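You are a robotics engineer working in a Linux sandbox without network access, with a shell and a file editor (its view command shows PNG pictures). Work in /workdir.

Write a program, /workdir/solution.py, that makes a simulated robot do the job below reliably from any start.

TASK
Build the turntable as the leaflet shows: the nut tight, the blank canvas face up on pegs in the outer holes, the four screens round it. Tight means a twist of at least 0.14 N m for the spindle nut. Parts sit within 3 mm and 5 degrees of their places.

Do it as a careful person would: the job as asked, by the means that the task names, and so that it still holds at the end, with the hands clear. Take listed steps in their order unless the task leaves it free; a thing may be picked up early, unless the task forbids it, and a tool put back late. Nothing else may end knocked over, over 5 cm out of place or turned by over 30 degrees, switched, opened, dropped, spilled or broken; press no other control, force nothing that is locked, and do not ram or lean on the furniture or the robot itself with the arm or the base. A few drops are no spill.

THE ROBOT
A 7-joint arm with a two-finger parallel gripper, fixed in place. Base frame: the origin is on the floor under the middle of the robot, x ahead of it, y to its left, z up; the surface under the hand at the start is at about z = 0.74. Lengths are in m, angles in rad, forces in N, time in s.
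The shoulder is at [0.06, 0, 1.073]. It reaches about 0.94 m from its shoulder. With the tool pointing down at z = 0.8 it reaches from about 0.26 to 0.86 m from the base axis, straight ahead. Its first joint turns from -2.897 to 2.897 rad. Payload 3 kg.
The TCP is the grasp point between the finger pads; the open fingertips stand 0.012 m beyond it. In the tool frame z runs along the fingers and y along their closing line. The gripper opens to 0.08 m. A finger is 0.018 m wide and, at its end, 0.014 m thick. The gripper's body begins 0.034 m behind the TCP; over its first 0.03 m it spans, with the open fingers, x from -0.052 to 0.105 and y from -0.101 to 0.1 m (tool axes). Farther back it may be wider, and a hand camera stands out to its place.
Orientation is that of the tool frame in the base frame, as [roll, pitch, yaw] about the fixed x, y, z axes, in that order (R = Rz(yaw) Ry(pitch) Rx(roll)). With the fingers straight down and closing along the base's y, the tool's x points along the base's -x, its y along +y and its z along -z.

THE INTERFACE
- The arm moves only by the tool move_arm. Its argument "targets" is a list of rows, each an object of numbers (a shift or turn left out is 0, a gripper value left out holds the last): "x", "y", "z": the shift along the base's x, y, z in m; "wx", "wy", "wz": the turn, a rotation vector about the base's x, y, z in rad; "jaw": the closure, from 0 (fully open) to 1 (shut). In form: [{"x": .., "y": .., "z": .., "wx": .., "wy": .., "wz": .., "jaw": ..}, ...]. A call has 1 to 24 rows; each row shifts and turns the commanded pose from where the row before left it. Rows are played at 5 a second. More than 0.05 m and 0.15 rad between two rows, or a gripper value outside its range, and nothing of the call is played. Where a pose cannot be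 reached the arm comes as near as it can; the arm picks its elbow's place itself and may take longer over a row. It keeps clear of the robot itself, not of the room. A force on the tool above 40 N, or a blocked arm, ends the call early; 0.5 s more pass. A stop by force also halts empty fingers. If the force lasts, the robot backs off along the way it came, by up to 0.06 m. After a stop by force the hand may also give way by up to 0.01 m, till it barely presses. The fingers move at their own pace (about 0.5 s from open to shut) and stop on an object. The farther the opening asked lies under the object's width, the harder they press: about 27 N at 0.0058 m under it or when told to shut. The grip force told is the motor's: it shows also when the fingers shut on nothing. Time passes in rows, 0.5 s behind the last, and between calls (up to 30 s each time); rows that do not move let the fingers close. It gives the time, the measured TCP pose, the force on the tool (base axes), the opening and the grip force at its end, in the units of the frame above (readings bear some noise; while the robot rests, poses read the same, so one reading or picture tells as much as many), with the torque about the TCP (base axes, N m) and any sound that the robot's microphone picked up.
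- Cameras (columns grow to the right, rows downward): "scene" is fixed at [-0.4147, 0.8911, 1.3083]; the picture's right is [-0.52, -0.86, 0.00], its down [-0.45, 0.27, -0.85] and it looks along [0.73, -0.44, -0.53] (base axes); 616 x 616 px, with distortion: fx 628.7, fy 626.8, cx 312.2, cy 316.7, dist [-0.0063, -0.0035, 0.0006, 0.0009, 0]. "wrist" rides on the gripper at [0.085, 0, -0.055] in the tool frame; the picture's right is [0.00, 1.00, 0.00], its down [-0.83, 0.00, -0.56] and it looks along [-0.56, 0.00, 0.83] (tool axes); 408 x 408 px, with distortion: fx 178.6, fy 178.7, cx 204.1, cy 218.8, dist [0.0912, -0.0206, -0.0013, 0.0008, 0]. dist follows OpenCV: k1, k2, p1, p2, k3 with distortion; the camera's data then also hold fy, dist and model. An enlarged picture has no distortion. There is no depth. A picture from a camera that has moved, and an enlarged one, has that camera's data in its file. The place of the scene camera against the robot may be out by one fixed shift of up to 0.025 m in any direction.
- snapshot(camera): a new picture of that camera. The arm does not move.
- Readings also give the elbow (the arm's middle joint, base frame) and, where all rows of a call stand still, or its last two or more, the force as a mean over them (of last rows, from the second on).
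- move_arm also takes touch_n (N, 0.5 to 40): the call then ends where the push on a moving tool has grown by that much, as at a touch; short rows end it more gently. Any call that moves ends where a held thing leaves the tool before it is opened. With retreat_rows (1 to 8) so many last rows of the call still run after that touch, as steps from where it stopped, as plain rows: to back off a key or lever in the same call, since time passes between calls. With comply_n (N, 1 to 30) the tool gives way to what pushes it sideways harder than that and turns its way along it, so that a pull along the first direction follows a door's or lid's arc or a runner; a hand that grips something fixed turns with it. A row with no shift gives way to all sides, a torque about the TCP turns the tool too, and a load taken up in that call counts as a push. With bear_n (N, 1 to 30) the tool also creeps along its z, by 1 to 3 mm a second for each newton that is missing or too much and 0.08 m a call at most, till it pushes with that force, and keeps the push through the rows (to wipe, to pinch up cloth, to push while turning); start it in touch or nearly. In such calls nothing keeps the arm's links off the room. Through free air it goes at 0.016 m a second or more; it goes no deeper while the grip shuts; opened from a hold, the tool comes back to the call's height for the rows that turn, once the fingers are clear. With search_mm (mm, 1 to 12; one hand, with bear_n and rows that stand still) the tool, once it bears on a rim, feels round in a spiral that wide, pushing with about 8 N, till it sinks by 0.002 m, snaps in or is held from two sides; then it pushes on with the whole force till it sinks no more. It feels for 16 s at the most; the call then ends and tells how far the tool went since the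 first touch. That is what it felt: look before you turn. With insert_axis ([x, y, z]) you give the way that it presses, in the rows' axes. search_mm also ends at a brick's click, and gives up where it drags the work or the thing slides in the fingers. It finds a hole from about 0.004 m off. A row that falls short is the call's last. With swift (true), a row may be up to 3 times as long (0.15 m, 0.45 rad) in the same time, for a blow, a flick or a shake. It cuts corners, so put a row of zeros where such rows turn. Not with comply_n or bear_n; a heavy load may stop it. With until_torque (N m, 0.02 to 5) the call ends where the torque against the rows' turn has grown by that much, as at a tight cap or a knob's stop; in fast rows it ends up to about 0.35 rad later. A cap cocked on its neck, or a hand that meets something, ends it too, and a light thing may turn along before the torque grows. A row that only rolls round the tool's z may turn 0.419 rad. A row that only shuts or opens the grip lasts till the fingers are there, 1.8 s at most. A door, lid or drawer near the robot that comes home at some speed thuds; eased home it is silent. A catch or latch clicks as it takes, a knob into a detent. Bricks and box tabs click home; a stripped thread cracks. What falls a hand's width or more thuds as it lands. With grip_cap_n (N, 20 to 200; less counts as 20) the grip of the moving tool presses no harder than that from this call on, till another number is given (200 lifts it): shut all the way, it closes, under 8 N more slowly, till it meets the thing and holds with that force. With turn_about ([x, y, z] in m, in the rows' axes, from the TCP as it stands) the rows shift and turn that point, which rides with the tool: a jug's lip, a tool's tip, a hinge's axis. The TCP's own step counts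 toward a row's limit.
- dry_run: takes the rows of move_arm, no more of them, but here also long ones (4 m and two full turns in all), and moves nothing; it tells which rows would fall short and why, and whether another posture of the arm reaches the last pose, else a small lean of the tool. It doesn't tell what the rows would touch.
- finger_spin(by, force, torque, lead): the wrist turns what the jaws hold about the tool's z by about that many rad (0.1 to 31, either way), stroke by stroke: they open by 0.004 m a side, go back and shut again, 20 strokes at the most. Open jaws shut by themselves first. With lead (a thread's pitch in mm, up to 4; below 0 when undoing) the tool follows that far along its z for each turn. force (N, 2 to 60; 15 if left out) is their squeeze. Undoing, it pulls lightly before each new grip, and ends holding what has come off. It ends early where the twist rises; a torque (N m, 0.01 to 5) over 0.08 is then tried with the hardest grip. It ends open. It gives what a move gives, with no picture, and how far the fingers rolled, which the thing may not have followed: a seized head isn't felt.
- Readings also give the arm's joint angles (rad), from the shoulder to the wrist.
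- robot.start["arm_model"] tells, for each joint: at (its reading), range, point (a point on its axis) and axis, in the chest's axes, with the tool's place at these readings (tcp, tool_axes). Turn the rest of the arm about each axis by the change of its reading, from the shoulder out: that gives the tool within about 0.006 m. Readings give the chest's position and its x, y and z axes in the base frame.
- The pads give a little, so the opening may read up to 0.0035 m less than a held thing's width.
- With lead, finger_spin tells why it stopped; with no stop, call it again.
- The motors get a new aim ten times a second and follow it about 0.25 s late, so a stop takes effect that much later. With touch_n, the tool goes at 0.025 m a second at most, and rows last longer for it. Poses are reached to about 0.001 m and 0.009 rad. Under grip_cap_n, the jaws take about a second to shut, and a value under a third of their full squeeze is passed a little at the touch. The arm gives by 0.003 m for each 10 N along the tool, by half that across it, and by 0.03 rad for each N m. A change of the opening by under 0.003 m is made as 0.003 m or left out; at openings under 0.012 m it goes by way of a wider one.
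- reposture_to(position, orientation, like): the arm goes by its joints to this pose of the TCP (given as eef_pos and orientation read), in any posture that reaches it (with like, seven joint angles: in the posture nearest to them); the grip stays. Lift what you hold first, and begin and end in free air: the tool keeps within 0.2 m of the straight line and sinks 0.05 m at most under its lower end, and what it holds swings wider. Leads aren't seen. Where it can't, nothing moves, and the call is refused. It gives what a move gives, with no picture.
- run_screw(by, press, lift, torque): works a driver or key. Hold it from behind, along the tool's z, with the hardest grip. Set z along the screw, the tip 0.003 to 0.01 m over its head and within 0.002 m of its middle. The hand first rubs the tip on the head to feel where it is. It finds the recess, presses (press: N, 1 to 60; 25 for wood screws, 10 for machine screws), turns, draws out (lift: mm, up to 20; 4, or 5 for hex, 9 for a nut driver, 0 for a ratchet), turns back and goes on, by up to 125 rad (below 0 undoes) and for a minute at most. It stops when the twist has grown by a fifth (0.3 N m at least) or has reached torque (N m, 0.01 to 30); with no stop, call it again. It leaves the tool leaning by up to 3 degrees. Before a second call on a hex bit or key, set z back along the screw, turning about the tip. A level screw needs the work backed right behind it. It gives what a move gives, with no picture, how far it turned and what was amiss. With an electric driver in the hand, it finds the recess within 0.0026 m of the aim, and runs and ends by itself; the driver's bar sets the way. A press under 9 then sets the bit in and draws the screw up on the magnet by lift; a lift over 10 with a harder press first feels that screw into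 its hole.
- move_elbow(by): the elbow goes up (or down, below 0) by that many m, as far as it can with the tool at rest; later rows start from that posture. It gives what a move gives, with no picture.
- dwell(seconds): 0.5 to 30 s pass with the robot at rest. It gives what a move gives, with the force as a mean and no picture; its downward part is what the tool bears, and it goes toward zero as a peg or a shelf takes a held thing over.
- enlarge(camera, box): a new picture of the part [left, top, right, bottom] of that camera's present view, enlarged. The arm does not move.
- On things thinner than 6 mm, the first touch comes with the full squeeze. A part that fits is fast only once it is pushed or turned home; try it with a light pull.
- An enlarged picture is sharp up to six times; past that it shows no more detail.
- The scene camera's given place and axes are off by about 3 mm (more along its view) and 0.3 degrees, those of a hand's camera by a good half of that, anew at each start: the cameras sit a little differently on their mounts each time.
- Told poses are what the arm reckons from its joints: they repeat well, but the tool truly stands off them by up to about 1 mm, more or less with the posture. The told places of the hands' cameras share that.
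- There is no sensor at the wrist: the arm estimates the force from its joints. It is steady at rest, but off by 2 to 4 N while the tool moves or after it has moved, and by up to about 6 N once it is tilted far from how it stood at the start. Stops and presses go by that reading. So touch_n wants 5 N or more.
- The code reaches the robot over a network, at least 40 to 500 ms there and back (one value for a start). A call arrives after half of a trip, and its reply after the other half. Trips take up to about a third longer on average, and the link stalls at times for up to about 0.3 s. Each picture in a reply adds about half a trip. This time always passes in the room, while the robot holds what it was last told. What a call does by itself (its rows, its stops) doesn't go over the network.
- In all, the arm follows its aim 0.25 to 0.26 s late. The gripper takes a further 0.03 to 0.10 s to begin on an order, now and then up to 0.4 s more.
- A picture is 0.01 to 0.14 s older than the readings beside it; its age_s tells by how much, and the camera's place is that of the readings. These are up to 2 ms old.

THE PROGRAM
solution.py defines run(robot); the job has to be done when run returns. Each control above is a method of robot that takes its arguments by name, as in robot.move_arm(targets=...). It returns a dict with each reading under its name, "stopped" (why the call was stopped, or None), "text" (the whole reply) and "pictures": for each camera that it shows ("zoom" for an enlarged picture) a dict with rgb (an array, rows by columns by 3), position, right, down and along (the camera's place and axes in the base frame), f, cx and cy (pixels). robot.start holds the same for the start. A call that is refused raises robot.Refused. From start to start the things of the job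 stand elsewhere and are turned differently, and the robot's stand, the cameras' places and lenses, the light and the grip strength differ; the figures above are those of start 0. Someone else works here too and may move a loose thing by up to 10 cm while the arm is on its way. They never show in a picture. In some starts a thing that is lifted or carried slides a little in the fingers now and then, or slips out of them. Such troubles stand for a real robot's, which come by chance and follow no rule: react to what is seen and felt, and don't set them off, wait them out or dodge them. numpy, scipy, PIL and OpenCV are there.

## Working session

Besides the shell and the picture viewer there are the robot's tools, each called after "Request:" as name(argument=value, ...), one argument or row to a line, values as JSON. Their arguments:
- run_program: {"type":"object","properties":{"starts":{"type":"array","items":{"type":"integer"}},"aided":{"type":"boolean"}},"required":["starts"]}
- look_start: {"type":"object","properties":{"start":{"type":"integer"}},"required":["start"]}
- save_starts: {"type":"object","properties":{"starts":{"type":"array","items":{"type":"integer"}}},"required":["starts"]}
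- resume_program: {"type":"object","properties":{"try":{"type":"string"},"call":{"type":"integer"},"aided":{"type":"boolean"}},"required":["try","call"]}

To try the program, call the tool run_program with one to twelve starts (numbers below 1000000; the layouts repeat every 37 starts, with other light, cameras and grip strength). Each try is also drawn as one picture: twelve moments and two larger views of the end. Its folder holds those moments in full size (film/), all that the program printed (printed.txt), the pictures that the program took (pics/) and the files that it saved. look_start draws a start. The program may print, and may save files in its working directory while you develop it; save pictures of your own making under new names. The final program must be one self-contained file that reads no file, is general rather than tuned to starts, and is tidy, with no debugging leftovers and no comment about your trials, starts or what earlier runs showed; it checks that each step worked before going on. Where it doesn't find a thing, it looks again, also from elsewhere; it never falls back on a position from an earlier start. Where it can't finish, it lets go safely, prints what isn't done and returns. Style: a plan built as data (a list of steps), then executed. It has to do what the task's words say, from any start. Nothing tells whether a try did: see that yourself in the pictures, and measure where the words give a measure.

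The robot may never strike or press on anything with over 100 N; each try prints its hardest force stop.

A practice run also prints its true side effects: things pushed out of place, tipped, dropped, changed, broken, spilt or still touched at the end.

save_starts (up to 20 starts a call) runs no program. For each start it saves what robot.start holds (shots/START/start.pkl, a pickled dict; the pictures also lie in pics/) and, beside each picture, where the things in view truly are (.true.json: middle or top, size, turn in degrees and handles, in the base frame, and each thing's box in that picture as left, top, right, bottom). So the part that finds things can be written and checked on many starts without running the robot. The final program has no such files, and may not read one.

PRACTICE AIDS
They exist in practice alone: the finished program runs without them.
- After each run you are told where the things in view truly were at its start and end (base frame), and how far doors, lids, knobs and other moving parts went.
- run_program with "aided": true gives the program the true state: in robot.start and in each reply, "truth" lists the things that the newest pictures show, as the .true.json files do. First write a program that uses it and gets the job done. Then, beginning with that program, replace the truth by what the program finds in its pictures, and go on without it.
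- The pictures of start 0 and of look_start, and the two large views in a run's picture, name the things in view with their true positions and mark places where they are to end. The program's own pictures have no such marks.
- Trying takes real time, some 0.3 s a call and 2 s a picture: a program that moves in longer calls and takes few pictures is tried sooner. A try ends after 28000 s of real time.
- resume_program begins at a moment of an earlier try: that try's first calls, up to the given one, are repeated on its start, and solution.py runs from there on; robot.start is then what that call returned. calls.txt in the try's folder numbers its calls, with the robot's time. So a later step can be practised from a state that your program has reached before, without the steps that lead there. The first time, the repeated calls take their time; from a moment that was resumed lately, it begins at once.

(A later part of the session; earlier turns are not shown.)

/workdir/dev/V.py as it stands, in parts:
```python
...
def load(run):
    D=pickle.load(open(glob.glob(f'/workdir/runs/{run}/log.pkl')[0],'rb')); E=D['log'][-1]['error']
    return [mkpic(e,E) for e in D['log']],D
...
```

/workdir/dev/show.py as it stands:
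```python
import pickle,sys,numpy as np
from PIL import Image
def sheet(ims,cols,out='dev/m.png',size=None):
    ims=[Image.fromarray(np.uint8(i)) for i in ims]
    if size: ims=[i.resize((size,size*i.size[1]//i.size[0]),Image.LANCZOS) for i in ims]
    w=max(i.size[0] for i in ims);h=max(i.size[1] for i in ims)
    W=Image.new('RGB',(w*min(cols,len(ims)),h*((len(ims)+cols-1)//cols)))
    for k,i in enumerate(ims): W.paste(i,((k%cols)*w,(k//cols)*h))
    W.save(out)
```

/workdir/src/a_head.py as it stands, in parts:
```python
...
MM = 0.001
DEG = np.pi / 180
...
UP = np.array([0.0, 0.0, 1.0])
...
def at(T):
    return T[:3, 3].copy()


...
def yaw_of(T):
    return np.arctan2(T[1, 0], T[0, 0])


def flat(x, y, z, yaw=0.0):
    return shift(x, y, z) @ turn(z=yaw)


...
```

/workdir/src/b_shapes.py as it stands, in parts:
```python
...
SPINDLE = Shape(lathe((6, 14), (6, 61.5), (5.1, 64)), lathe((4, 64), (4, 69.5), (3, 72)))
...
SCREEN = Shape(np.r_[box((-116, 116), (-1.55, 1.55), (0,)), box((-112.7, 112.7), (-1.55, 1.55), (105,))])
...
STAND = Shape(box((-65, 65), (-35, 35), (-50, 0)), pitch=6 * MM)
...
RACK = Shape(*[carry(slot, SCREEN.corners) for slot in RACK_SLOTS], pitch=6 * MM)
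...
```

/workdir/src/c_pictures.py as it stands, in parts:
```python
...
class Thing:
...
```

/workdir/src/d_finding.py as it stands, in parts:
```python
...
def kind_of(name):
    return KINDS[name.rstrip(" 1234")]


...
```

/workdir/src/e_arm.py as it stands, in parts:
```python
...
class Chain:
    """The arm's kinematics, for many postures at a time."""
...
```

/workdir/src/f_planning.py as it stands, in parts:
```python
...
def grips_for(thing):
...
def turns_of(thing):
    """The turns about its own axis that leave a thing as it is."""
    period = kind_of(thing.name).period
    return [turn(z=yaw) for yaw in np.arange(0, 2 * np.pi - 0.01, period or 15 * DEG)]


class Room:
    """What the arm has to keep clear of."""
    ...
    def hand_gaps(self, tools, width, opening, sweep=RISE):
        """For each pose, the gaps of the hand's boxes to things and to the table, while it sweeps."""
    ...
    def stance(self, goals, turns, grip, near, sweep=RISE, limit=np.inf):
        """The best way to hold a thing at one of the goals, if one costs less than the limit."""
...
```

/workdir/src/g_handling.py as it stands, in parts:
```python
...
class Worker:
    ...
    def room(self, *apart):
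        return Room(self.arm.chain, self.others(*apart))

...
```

View /workdir/dev/m.png

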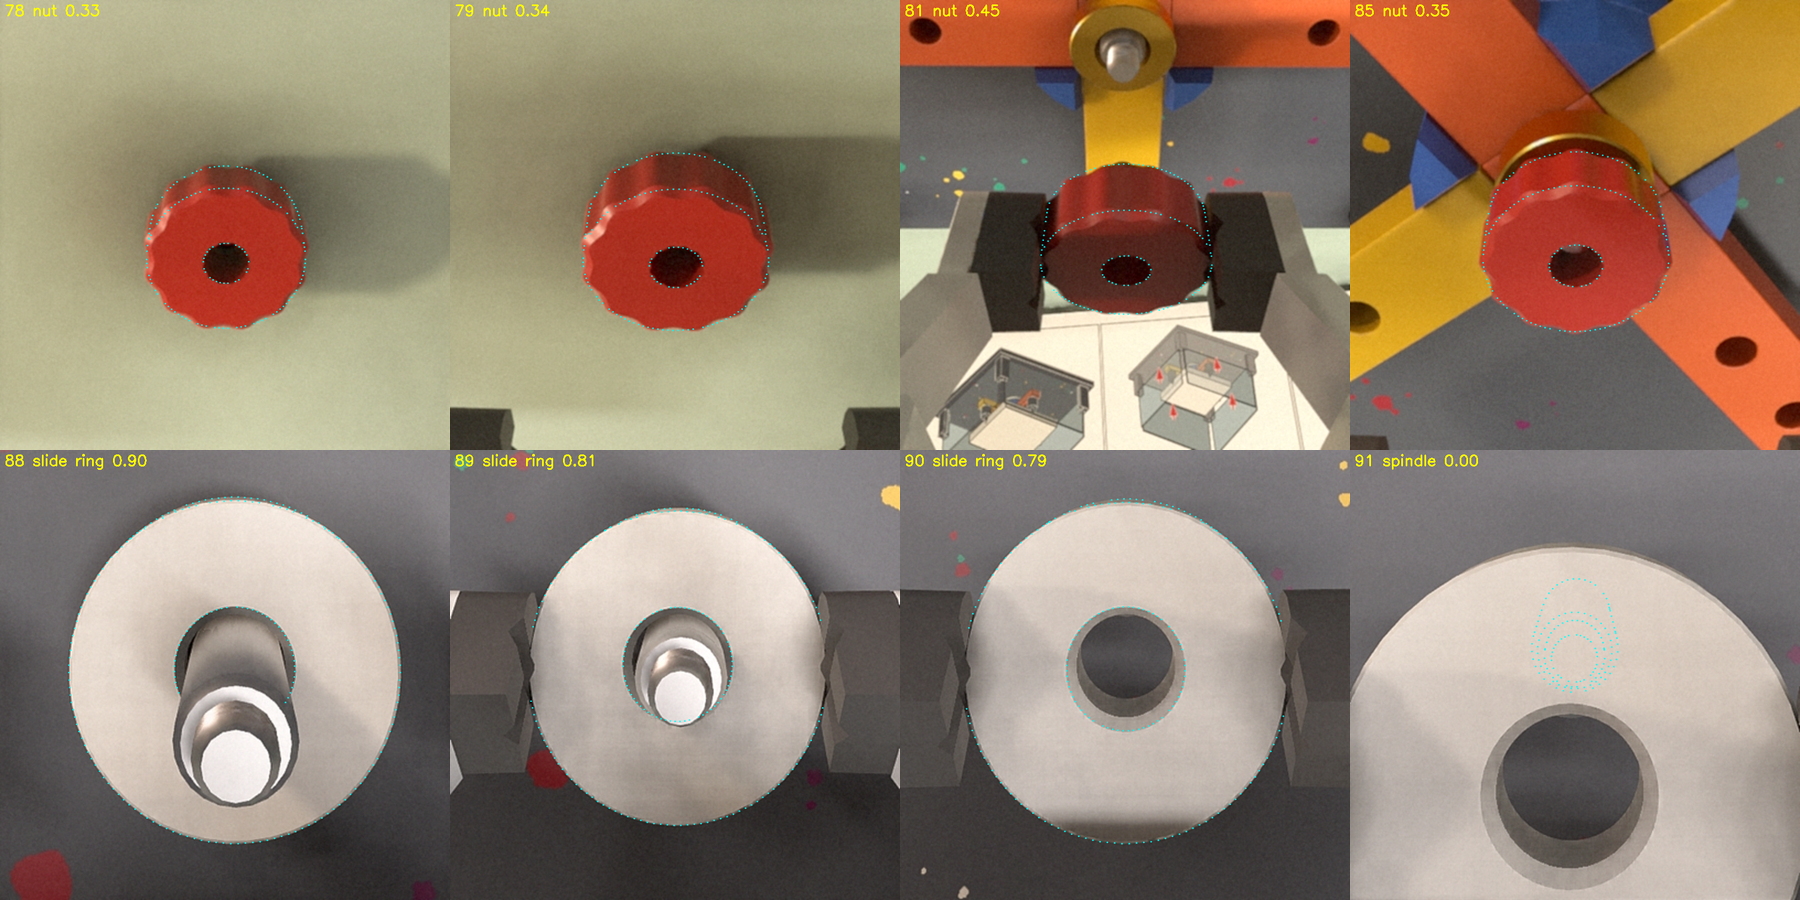

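```bash
cd /workdir; head -30 dev/t_plan.py; cat > /tmp/t.py <<'E'
exec(open('dev/V.py').read())
SH=lambda n:{'spindle':SPINDLE,'stand':STAND,'screen':SCREEN,'rack':RACK}.get(n.rstrip(' 1234')) or kind_of(n).shape
D=pickle.load(open('runs/027_start11/log.pkl','rb'))
start=pickle.load(open('shots/11/start.pkl','rb')); ch=Chain(start)
T={n:Thing(n,SH(n),p) for n,p in D['things']}
o=T['orange arm']; room=Room(ch,[t for t in T.values() if t is not o]); q=D['log'][-1]['q']
print(at(o.pose),yaw_of(o.pose)/DEG,yaw_of(T['yellow arm'].pose)/DEG)
goals=[flat(*at(T['spindle'].pose)+40*MM*UP,yaw_of(T['yellow arm'].pose)+np.pi/2)]
for g in grips_for(o)[:14]:
    a=room.stance([o.pose],turns_of(o),g,q); b=room.stance(goals,turns_of(o),g,q)
    print(at(g.pose),round(g.opening,3),round(g.cost,1),a and round(a.cost,1),b and round(b.cost,1), (room.hand_gaps([goals[0]@t@g.pose for t in turns_of(o)],g.width,g.opening).min(1)*1e3).round(1))
E
OMP_NUM_THREADS=1 python /tmp/t.py
```

```text
exec(open('dev/V.py').read())
NM={'turntable base':'base','blank canvas':'canvas','spindle nut':'nut','brass collar':'collar','canvas peg':'peg','splash screen':'screen'}
def world(s):
    st=pickle.load(open(f'shots/{s}/start.pkl','rb')); T=truths(s); W={}; n={}
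    for t in T:
        t.name=NM.get(t.name,t.name)
        if t.name in('peg','screen'): n[t.name]=n.get(t.name,0)+1; t.name+=f' {n[t.name]}'
        W[t.name]=t
    cv=W['canvas']; ty=0 if abs(wrap(yaw_of(cv.pose),np.pi/2))<.3 else np.pi/4
    F=flat(*at(cv.pose)[:2],TABLE,ty); cv.pose=F@shift(z=.05)
    W['holder']=Thing('holder',HOLDER,F@flat(.11,-.555,0,np.pi/2)); W['stand']=Thing('stand',STAND,cv.pose)
    W['leaflet']=Thing('leaflet',LEAFLET,F@flat(.245,-.24,0,-np.pi/2))
    if os.path.exists(f'/tmp/known{s}.pkl'):
        K=pickle.load(open(f'/tmp/known{s}.pkl','rb')); W['leaflet'].pose=dict(K)['leaflet']
        for t in W.values():
            if t.shape is PEG and lies(t):
                p=min((p for n_,p in K if n_=='peg'),key=lambda p:np.linalg.norm(at(p)-at(t.pose)))
                if p[:3,2]@t.pose[:3,2]<0: t.pose=t.pose@turn(y=np.pi)
    W['base'].pose=moved_to(W['base'].pose,(*at(W['base'].pose)[:2],TABLE))
    W['spindle']=Thing('spindle',SPINDLE,W['base'].pose)
    return st,W
if __name__=='__main__':
  for s in map(int,sys.argv[1:]):
    st,W=world(s); ch=Chain(st); q=np.array(st['joint angles']); B=W['base'].pose; out=[]; t0=time.time()
    holes=[B@turn(z=k*np.pi/2)@shift(.08,0,.064) for k in range(4)]
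    sides=[B@turn(z=k*np.pi/2)@shift(0,.1242,.014) for k in range(4)]
    pegs=sorted([n for n in W if n.startswith('peg')],key=lambda n:not lies(W[n]))
    for name,goals in [('slide ring',[B@shift(z=.034)]),('hub',[B@shift(z=.026)]),('yellow arm',[B@flat(0,0,.04,a) for a in (0,np.pi/2)]),('orange arm',None),('collar',[B@shift(z=.054)]),('nut',[B@shift(z=.064)])]+[(n,holes) for n in pegs]+[(f'screen {k}',sides) for k in (1,2,3,4)]:
        if goals is None: goals=[W['yellow arm'].pose@turn(z=np.pi/2)]
        if name=='screen 1': W['canvas'].pose=B@shift(z=.074)
[0.5315 0.1056 0.7383] 136.5129456851564 47.53125644925008
[-0.042  0.     0.014] 0.036 0.2 None 0.7 [5.7 6.5]
[-0.066  0.     0.014] 0.036 0.6 None 0.4 [18.9 18.9]
[-0.0426  0.      0.0157] 0.036 0.8 None 1.3 [4.4 5.3]
[-0.0414  0.      0.0157] 0.036 0.8 None 0.8 [5.5 6.4]
[0.042 0.    0.014] 0.036 1.2 None 0.5 [6.5 5.7]
[-0.0666  0.      0.0157] 0.036 1.2 None 0.5 [21.4  9.8]
[-0.0654  0.      0.0157] 0.036 1.2 None 0.5 [6.9 6.9]
[-0.0431  0.      0.0167] 0.036 1.4 None 2.0 [3.4 0. ]
[-0.0409  0.      0.0167] 0.036 1.4 None 4.5 [3.  2.9]
[-0.042  0.     0.014] 0.03 1.4 None 0.7 [5.7 6.5]
[0.066 0.    0.014] 0.036 1.6 None 0.4 [29.1 29.1]
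[-0.0671  0.      0.0167] 0.036 1.8 None 0.5 [14.  0.]
[-0.0649  0.      0.0167] 0.036 1.8 None None [0. 0.]
[-0.066  0.     0.014] 0.03 1.8 None 0.4 [18.9 18.9]
```

```bash
cd /workdir && ls -la src dev && cat dev/build.sh && cat src/a_head.py src/b_shapes.py src/c_pictures.py
```

```text
dev:
total 21536
drwxr-xr-x 2 agent agent    4096 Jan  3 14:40 .
drwxr-xr-x 9 agent agent    4096 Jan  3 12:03 ..
-rw-r--r-- 1 agent agent    5059 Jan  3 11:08 L.py
-rw-r--r-- 1 agent agent    1650 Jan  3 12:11 V.py
-rw-r--r-- 1 agent agent    1630 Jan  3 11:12 blob.py
-rw-r--r-- 1 agent agent     176 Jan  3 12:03 build.sh
-rw-r--r-- 1 agent agent    1282 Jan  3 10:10 e1.py
-rw-r--r-- 1 agent agent    1416 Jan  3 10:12 e2.py
-rw-r--r-- 1 agent agent    1265 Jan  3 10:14 e3.py
-rw-r--r-- 1 agent agent    2520 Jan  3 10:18 e4.py
-rw-r--r-- 1 agent agent    1776 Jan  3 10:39 e5.py
-rw-r--r-- 1 agent agent    2338 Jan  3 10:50 e6.py
-rw-r--r-- 1 agent agent    2829 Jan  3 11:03 e7.py
-rw-r--r-- 1 agent agent    2449 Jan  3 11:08 e8.py
-rw-r--r-- 1 agent agent     424 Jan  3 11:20 e9.py
-rw-r--r-- 1 agent agent    1211 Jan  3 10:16 f1.py
-rw-r--r-- 1 agent agent     876 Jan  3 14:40 fits.py
-rw-r--r-- 1 agent agent    4672 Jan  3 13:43 hook.py
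-rw-r--r-- 1 agent agent    1638 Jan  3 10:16 kin.py
-rw-r--r-- 1 agent agent    3636 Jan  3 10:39 lib0.py
-rw-r--r-- 1 agent agent 2210822 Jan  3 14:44 m.png
-rw-r--r-- 1 agent agent  655168 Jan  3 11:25 m2.png
-rw-r--r-- 1 agent agent     501 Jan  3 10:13 meas.py
-rw-r--r-- 1 agent agent     541 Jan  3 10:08 mont.py
-rw-r--r-- 1 agent agent    1999 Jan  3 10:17 plot.py
-rw-r--r-- 1 agent agent     402 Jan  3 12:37 resume.py
-rw-r--r-- 1 agent agent    2742 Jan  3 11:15 shapefit.py
-rw-r--r-- 1 agent agent 4613706 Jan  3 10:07 sheet0.png
-rw-r--r-- 1 agent agent 4697172 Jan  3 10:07 sheet18.png
-rw-r--r-- 1 agent agent 4567614 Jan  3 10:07 sheet27.png
-rw-r--r-- 1 agent agent  474507 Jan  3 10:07 sheet36.png
-rw-r--r-- 1 agent agent 4597069 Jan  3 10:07 sheet9.png
-rw-r--r-- 1 agent agent     461 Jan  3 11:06 show.py
-rw-r--r-- 1 agent agent     162 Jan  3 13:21 sub.py
-rw-r--r-- 1 agent agent     994 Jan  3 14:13 sumrun.py
-rw-r--r-- 1 agent agent     104 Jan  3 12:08 t.py
-rw-r--r-- 1 agent agent    1426 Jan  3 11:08 t1.py
-rw-r--r-- 1 agent agent     521 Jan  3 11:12 t2.py
-rw-r--r-- 1 agent agent     563 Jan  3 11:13 t3.py
-rw-r--r-- 1 agent agent    1170 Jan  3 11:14 t4.py
-rw-r--r-- 1 agent agent    1685 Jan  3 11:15 t5.py
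-rw-r--r-- 1 agent agent    1894 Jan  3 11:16 t6.py
-rw-r--r-- 1 agent agent    1775 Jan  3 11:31 t_find.py
-rw-r--r-- 1 agent agent    2066 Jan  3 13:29 t_hand.py
-rw-r--r-- 1 agent agent    3039 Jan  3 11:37 t_plan.py
-rw-r--r-- 1 agent agent    1050 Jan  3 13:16 t_scr.py
-rw-r--r-- 1 agent agent     445 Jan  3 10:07 tab.py
-rw-r--r-- 1 agent agent   52486 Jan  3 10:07 tab.txt

src:
total 112
drwxr-xr-x 2 agent agent  4096 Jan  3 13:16 .
drwxr-xr-x 9 agent agent  4096 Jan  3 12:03 ..
-rw-r--r-- 1 agent agent  1956 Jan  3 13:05 a_head.py
-rw-r--r-- 1 agent agent  6653 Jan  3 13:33 b_shapes.py
-rw-r--r-- 1 agent agent  8990 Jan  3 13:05 c_pictures.py
-rw-r--r-- 1 agent agent 13638 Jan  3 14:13 d_finding.py
-rw-r--r-- 1 agent agent  9440 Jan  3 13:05 e_arm.py
-rw-r--r-- 1 agent agent  8684 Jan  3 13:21 f_planning.py
-rw-r--r-- 1 agent agent 15475 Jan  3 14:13 g_handling.py
-rw-r--r-- 1 agent agent  6806 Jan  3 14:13 h_building.py
-rw-r--r-- 1 agent agent  7087 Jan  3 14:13 i_canvas.py
-rw-r--r-- 1 agent agent  2539 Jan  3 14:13 j_screens.py
-rw-r--r-- 1 agent agent  1665 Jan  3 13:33 z_run.py
cd /workdir; cat src/[a-y]_*.py ${1:-src/z_run.py} dev/hook.py > solution.py; python -m py_compile solution.py && python -m pyflakes solution.py 2>/dev/null; wc -l solution.py
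"""Builds the pouring turntable from its loose parts, guided by the wrist camera."""
import itertools
from dataclasses import dataclass, field

import cv2
import numpy as np
from scipy.spatial import ConvexHull, cKDTree
from scipy.spatial.transform import Rotation

MM = 0.001
DEG = np.pi / 180
TABLE = 0.74
UP = np.array([0.0, 0.0, 1.0])


class Trouble(Exception):
    """A step did not have the effect that it should have."""


# ---------------------------------------------------------------- poses (4 x 4 matrices)

def shift(x=0.0, y=0.0, z=0.0):
    T = np.eye(4)
    T[:3, 3] = x, y, z
    return T


def turn(x=0.0, y=0.0, z=0.0):
    T = np.eye(4)
    T[:3, :3] = cv2.Rodrigues(np.array([x, y, z], float))[0]
    return T


def from_axes(x, y, z, origin):
    T = shift(*origin)
    T[:3, :3] = Rotation.from_matrix(np.transpose([x, y, z])).as_matrix()
    return T


def twist(six):
    return shift(*six[:3]) @ turn(*six[3:])


def untwist(T):
    return np.r_[T[:3, 3], Rotation.from_matrix(T[:3, :3]).as_rotvec()]


def inv(T):
    out = np.eye(4)
    out[:3, :3] = T[:3, :3].T
    out[:3, 3] = -T[:3, :3].T @ T[:3, 3]
    return out


def carry(T, points):
    return np.asarray(points) @ T[:3, :3].T + T[:3, 3]


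def at(T):
    return T[:3, 3].copy()


def moved_to(T, point):
    out = T.copy()
    out[:3, 3] = point
    return out


def yaw_of(T):
    return np.arctan2(T[1, 0], T[0, 0])


def flat(x, y, z, yaw=0.0):
    return shift(x, y, z) @ turn(z=yaw)


def wrap(angle, period=2 * np.pi):
    return (angle + period / 2) % period - period / 2


def unit(v):
    return v / np.maximum(np.linalg.norm(v, axis=-1, keepdims=True), 1e-12)


def grid(*axes):
    return np.stack(np.meshgrid(*axes, indexing="ij"), -1).reshape(-1, len(axes))


def pointing_down(point, heading, lean=0.0):
    """The tool with its camera looking along heading; lean swings the fingers that way."""
    return flat(*point, heading) @ turn(y=np.pi - lean)


# ---------------------------------------------------------------- shapes (sizes in mm)

def box(x, y, z):
    return grid(x, y, z) * MM


def lathe(*profile, centre=(0, 0), sides=36):
    """A convex solid of revolution from (radius, height) pairs."""
    a = np.arange(sides) * 2 * np.pi / sides
    return np.array([(centre[0] + r * c, centre[1] + r * s, z)
                     for r, z in profile for c, s in zip(np.cos(a), np.sin(a))]) * MM


def rim(radius, z, centre=(0, 0)):
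    """The mouth of a hole, as a disc without thickness."""
    return lathe((radius, z - 0.01), (radius, z + 0.01), centre=centre)


def all_round(*solids):
    return [carry(turn(z=k * np.pi / 2), s) for k in range(4) for s in solids]


class Shape:
    """A union of convex solids, with points along its edges and over its skin."""

    def __init__(self, *solids, marks=(), pitch=3 * MM):
        self.planes, self.balls, edges, skin = [], [], [], []
        for n, corners in enumerate([*solids, *marks]):
            hull = ConvexHull(corners)
            edges += self._edges(hull, pitch / 3)
            if n < len(solids):
                self.planes.append(np.unique(hull.equations.round(6), axis=0))
                middle = (corners.min(0) + corners.max(0)) / 2
                self.balls.append((middle, np.linalg.norm(corners - middle, axis=1).max()))
                skin += [self._fill(*corners[face], max(pitch, hull.area ** 0.5 / 40)) for face in hull.simplices]
        self.solids, self.corners = solids, np.concatenate(solids)
        self.points, self.runs, self.faces_a, self.faces_b = np.concatenate(edges, 1)
        self.sharp = (self.faces_a * self.faces_b).sum(1) < np.cos(25 * DEG)
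        skin = np.concatenate([self.points[self.sharp], *skin])
        self.skin = skin[np.unique(np.round(skin / pitch * 1.2), axis=0, return_index=True)[1]]

    @staticmethod
    def _edges(hull, pitch):
        found, normals = [], hull.equations[:, :3]
        for face, (corners, others) in enumerate(zip(hull.simplices, hull.neighbors)):
            for k, other in enumerate(others):
                if other > face and normals[face] @ normals[other] < 0.9999:
                    a, b = hull.points[np.delete(corners, k)]
                    count = int(np.ceil(np.linalg.norm(b - a) / pitch - 0.05))
                    points = a + np.outer((np.arange(count) + 0.5) / max(count, 1), b - a)
                    found.append(np.stack(np.broadcast_arrays(points, unit(b - a), normals[face], normals[other])))
        return found

    @staticmethod
    def _fill(a, b, c, pitch):
        steps = [np.linspace(0, 1, 2 + int(np.linalg.norm(end - a) / pitch)) for end in (b, c)]
        s = grid(*steps)
        return a + s[s.sum(1) < 1.001] @ [b - a, c - a]

    def hides(self, points, eye, shrink=0.2 * MM):
        """Which of the points lie behind or inside the shape, seen from eye (shape's frame)."""
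        hidden = np.zeros(len(points), bool)
        rays = eye - points
        for planes, (middle, radius) in zip(self.planes, self.balls):
            near = np.flatnonzero(~hidden & (np.linalg.norm(np.cross(unit(rays), middle - points), axis=1) < radius))
            height = points[near] @ planes[:, :3].T + planes[:, 3] + shrink
            rate = rays[near] @ planes[:, :3].T + 1e-12
            reach = -height / rate
            enter = np.where(rate < 0, reach, 0).max(1, initial=0)
            leave = np.where(rate > 0, reach, 1).min(1, initial=1)
            hidden[near] = enter < leave
        return hidden


def finger(side):
    """The pad, tip and shank of a shut finger as the camera sees them, in the tool's frame."""
    pad, tip = box((-8.8, 8.8), (0.05, 9.5), (-5.7, 9.45)), box((-8.8, 8.8), (9.5, 14.45), (-5.7, 9.5))
    shank = np.r_[box((-9, 9), (8, 15.5), (-5.7,)), box((-10.5, 10.5), (15, 26.5), (-23, -36))]
    return [solid * (1, side, 1) for solid in (pad, tip, shank)]


def post():
    """A corner post of the base: its core and the flared walls of its two slots."""
    walls = [np.r_[box((106.2, 118.2), (back, slot), (14, 59.3)), box((106.2, 118.2), (back, mouth), (64,))]
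             for back, slot, mouth in ((118.2, 122.25, 120.4), (130.15, 126.1, 128.05))]
    return [box((118.3, 129.9), (118.3, 129.9), (14, 63.8)), *walls, *[wall[:, [1, 0, 2]] for wall in walls]]


def lug():
    foot = [(12.5, 12.5), (26, 12.5), (12.5, 26), (20.3, 20.3)]
    top = [(14.5, 14.5), (25, 14.5), (14.5, 25), (20.3, 20.3)]
    return np.array([(*p, z) for ring, z in ((foot, 14), (foot, 28), (top, 32)) for p in ring]) * MM


def bar(notch):
    """An arm of the cross, with the heights between which its middle is solid."""
    halves = [box(ends, (-11.9, 11.9), (0, 14)) for ends in ((-97, -12.5), (12.5, 97))]
    holes = [rim(4.35, 14, (x, 0)) for x in (-80, -55, 55, 80)]
    return Shape(*halves, box((-12.5, 12.5), (-11.9, 11.9), notch), marks=[*holes, rim(6.55, notch[1])])


def slab(thickness):
    """The canvas, which gets thinner in a grip."""
    return Shape(box((-75, 75), (-75, 75), 8.5 + np.array([-0.5, 0.5]) * thickness / MM))


FINGERS = {side: Shape(*finger(side)) for side in (-1, 1)}
PALM = Shape(box((-32, 32), (-102, 102), (-125, -34)), pitch=20 * MM)
SPINDLE = Shape(lathe((6, 14), (6, 61.5), (5.1, 64)), lathe((4, 64), (4, 69.5), (3, 72)))
BASE = Shape(box((-140, 140), (-140, 140), (1, 13)), *all_round(*post()))
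RING = Shape(lathe((20.9, 0), (20.9, 12)), marks=[rim(7.6, 12)])
HUB = Shape(lathe((28.9, 0), (28.9, 14)), *all_round(lug()), marks=[rim(6.4, 14)])
YELLOW, ORANGE = bar((0, 7)), bar((7, 14))
COLLAR = Shape(lathe((13.8, 0), (13.8, 9)), marks=[rim(7.5, 9)])
NUT = Shape(lathe((14.5, 4.6), (14.5, 14.2)), lathe((8, 0), (8, 4.6)), marks=[rim(4.15, 15)])
PEG = Shape(lathe((11.95, -9.9), (11.95, 10)), lathe((2.55, -23), (4.05, -19.5), (4.05, -9.9)),
            lathe((4, 10), (4, 14.4), (1.25, 24.2)))
PEG_BODY = Shape(lathe((11.95, -9.9), (11.95, 10)))
CANVAS_THICK = 17 * MM
CANVAS = slab(CANVAS_THICK)
SCREEN = Shape(np.r_[box((-116, 116), (-1.55, 1.55), (0,)), box((-112.7, 112.7), (-1.55, 1.55), (105,))])
HOLDER = Shape(box((-111, 111), (-21, 21), (0, 4)), box((-97, 97), (-12, 12), (4, 22)))
HOLDER_HOLES = grid((-81, -27, 27, 81), (0,), (22,)) * MM
STAND = Shape(box((-65, 65), (-35, 35), (-50, 0)), pitch=6 * MM)
RACK_SLOTS = [shift(y=y * MM) for y in (-48, -16, 16, 48)]
RACK = Shape(*[carry(slot, SCREEN.corners) for slot in RACK_SLOTS], pitch=6 * MM)
BARE_RACK = Shape(box((-75, 75), (-63, 63), (-6, 0)), box((-61, 61), (-56, 56), (0, 28)), pitch=6 * MM)
LEAFLET = Shape(np.r_[box((-200, 200), (0, 180), (0,)), box((-200, 200), (150,), (260,))], pitch=9 * MM)


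# ---------------------------------------------------------------- pictures and fits

@dataclass(eq=False)
class Thing:
    name: str
    shape: Shape
    pose: np.ndarray


def camera_pose(data):
    return from_axes(data["right"], data["down"], data["along"], data["position"])


class Picture:
    """An undistorted wrist picture with the tool's pose and the camera's mounting error."""

    def __init__(self, data, mount, opening, error):
        self.rgb = np.float32(data["rgb"])
        self.f, self.centre = data["f"], np.array([data["cx"], data["cy"]]) - 0.5
        self.tool, self.mount, self.opening = camera_pose(data) @ inv(mount), mount, opening
        self.correct(error)
        self.held, self._tensors = [], {}

    def correct(self, error):
        self.camera = self.tool @ error @ self.mount
        self.eye = at(self.camera)

    def hand(self):
        fingers = [Thing("finger", shape, self.tool @ shift(y=side * self.opening / 2)) for side, shape in FINGERS.items()]
        return [Thing("palm", PALM, self.tool), *fingers]

    def project(self, points):
        local = (points - self.eye) @ self.camera[:3, :3]
        return self.centre + self.f * local[..., :2] / np.maximum(local[..., 2:], 1e-4)

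    def on_level(self, pixels, z):
        rays = np.c_[(pixels - self.centre) / self.f, np.ones(len(pixels))] @ self.camera[:3, :3].T
        return self.eye + rays * ((z - self.eye[2]) / np.minimum(rays[:, 2:], -1e-3))

    def holds(self, pixels, margin=2):
        return ((pixels >= margin) & (pixels <= len(self.rgb) - 1 - margin)).all(-1)

    def sees(self, points, things=(), hand=True):
        seen = self.holds(self.project(points))
        for thing in [*self.hand() * hand, *self.held, *things]:
            back, left = inv(thing.pose), np.flatnonzero(seen)
            seen[left] = ~thing.shape.hides(carry(back, points[left]), carry(back, self.eye))
        return seen

    def motion(self, points, frame):
        """Pixels moved by the points for a small shift and turn along the axes of frame."""
        axes = frame[:3, :3].T
        ways = np.concatenate([np.broadcast_to(axes, (len(points), 3, 3)),
                               np.cross(axes, (points - at(frame))[:, None])], 1)
        return (self.project(points[:, None] + 1e-5 * ways) - self.project(points)[:, None]) / 1e-5

    def tensor(self, blur):
        """Edge strength by direction (cosine and sine of twice its angle), 1 for a clear edge."""
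        if blur not in self._tensors:
            smooth = cv2.GaussianBlur(self.rgb, (0, 0), 1.0)
            gx, gy = (cv2.Sobel(smooth, -1, *d, scale=1 / 8) for d in ((1, 0), (0, 1)))
            parts = np.dstack([(gx * gx - gy * gy).sum(2), 2 * (gx * gy).sum(2), (gx * gx + gy * gy).sum(2)])
            floor = 8 * np.percentile(parts[..., 2], 40) + 1.0
            local = cv2.GaussianBlur(parts[..., 2], (0, 0), 1.5)
            strength = parts[..., :2] / (0.6 * parts[..., 2] + 0.4 * local + floor)[..., None]
            self._tensors[blur] = cv2.GaussianBlur(strength, (0, 0), blur) * max(1, blur / 1.6)
        return self._tensors[blur]


def sample(image, pixels):
    pixels = np.float32(pixels)
    return cv2.remap(image, pixels[..., 0], pixels[..., 1], cv2.INTER_LINEAR, borderMode=cv2.BORDER_REPLICATE)


def outline(thing, picture, others=(), spacing=4, hand=True):
    """The visible edge points of a thing, and the edges' normals in the picture."""
    shape = thing.shape
    to_eye = carry(inv(thing.pose), picture.eye) - shape.points
    front_a, front_b = (to_eye * shape.faces_a).sum(1) > 0, (to_eye * shape.faces_b).sum(1) > 0
    index = np.flatnonzero((front_a != front_b) | (front_a & shape.sharp))
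    points = carry(thing.pose, shape.points[index])
    pixels = picture.project(points)
    along = unit(picture.project(carry(thing.pose, shape.points[index] + 1e-4 * shape.runs[index])) - pixels)
    keep = np.flatnonzero(picture.holds(pixels))
    keep = keep[picture.sees(points[keep], [thing, *others], hand)]
    cells = np.c_[pixels[keep] // spacing, np.abs(along[keep, 0]) > 0.7]
    keep = keep[np.unique(cells, axis=0, return_index=True)[1]]
    return points[keep], along[keep, ::-1] * (1, -1)


def edge_offsets(picture, points, normals, reach):
    """How far along its normal the nearest clear edge lies from each point, and its weight."""
    steps = np.arange(-reach - 2, reach + 2.1, 0.5)
    lines = picture.project(points)[:, None] + steps[:, None] * normals[:, None]
    aside = (normals[:, ::-1] * (1, -1))[:, None]
    profile = sum(sample(picture.rgb, lines + k * aside) for k in (-1.5, -0.5, 0.5, 1.5)) / 4
    profile = cv2.GaussianBlur(profile, (9, 1), 1.4)
    slope = np.linalg.norm(profile[:, 2:] - profile[:, :-2], axis=2)
    steps, before, middle, after = steps[2:-2], slope[:, :-2], slope[:, 1:-1], slope[:, 2:]
    clear = middle ** 2 / (middle ** 2 + (2.5 * np.percentile(slope, 30) + 1) ** 2)
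    merit = (middle >= before) * (middle > after) * clear * middle ** 0.5 * np.exp(-(steps / reach) ** 2)
    best = np.arange(len(points)), merit.argmax(1)
    bend = np.minimum(before[best] - 2 * middle[best] + after[best], -1e-6)
    offsets = steps[best[1]] + 0.25 * np.clip((before[best] - after[best]) / bend, -2, 2)
    return offsets, clear[best] ** 2 * (merit[best] > 0)


def measure(thing, picture, frame, reach, others=(), hand=True):
    """Equations that tie a small move of the thing to the edges near its outline."""
    points, normals = outline(thing, picture, others, hand=hand)
    if not len(points):
        return []
    rows = (picture.motion(points, frame) * normals[:, None]).sum(2)
    return [(rows, *edge_offsets(picture, points, normals, reach))]


def scan(thing, pictures, moves, frame, others=(), blur=2.0, hand=True):
    """The share of the outline that lies on edges, for each small move (six numbers in frame)."""
    total, count = np.zeros(len(moves)), 0
    for picture in pictures:
        points, normals = outline(thing, picture, others, 4 + 2 * blur, hand)
        if len(points):
            pixels = picture.project(points) + np.tensordot(moves, picture.motion(points, frame), (1, 1))
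            doubled = np.c_[normals[:, 0] ** 2 - normals[:, 1] ** 2, 2 * normals[:, 0] * normals[:, 1]]
            total += ((sample(picture.tensor(blur), pixels) * doubled).sum(2) * picture.holds(pixels, 0)).sum(1)
            count += len(points)
    return total / max(count, 1)


def solve(rows, offsets, weights, spread, strayed, tolerance):
    """A robust least-squares step, held back by the expected spread of each unknown."""
    step = np.zeros(len(spread))
    for scale in (2.0, 1.4, 1.0, 1.0):
        agree = weights / (1 + ((offsets - rows @ step) / (scale * tolerance)) ** 2) ** 2
        scaled = rows * spread
        normal = scaled.T @ (scaled * agree[:, None]) / 4 + np.eye(len(spread))
        step = spread * np.linalg.solve(normal, scaled.T @ (agree * offsets) / 4 - strayed / spread)
    return step


def fit(thing, pictures, spread, others=(), axes=None, reaches=(6, 4, 3, 2, 2)):
    """Moves the thing onto its edges in the pictures; returns the share of them that agree.

    spread tells how far it may be off along and about the axes (those of the base by default).
    """
    spread, strayed, share = np.maximum(spread, 1e-7), np.zeros(6), 0.0
    for reach in reaches:
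        frame = moved_to(np.eye(4) if axes is None else axes, at(thing.pose))
        found = sum((measure(thing, picture, frame, reach, others) for picture in pictures), [])
        if not found:
            return 0.0
        rows, offsets, weights = map(np.concatenate, zip(*found))
        step = solve(rows, offsets, weights, spread, strayed, reach / 2)
        strayed += step
        thing.pose = frame @ twist(step) @ inv(frame) @ thing.pose
        share = np.mean(weights * (np.abs(offsets - rows @ step) < 1.5))
    return share


def camera_error(pictures):
    """The camera's mounting error in the tool's frame, from pictures of the fingers."""
    for picture in pictures:
        picture.correct(np.eye(4))
    frame, spread = shift(z=3 * MM), np.r_[[2 * MM] * 3, [0.002] * 3]
    moves = np.c_[grid(*[np.arange(-6, 6.1, 0.6) * MM] * 3), np.zeros((21 ** 3, 3))]
    scores = sum(scan(finger, [p], moves, p.tool, blur=3, hand=False) for p in pictures for finger in p.hand()[1:])
    strayed, steps = np.zeros(6), moves[scores.argmax()]
    hand = np.eye(4)
    for reach in (8, 6, 4, 3, 2, 2):
        strayed += steps
        hand = frame @ twist(steps) @ inv(frame) @ hand
        found = []
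        for picture in pictures:
            picture.correct(inv(hand))
            for finger in picture.hand()[1:]:
                found += measure(finger, picture, picture.tool @ frame, reach, hand=False)
        rows, offsets, weights = map(np.concatenate, zip(*found))
        steps = solve(rows, offsets, weights, spread, strayed, reach / 2)
    return inv(hand), np.mean(weights * (np.abs(offsets) < 1.5))
```

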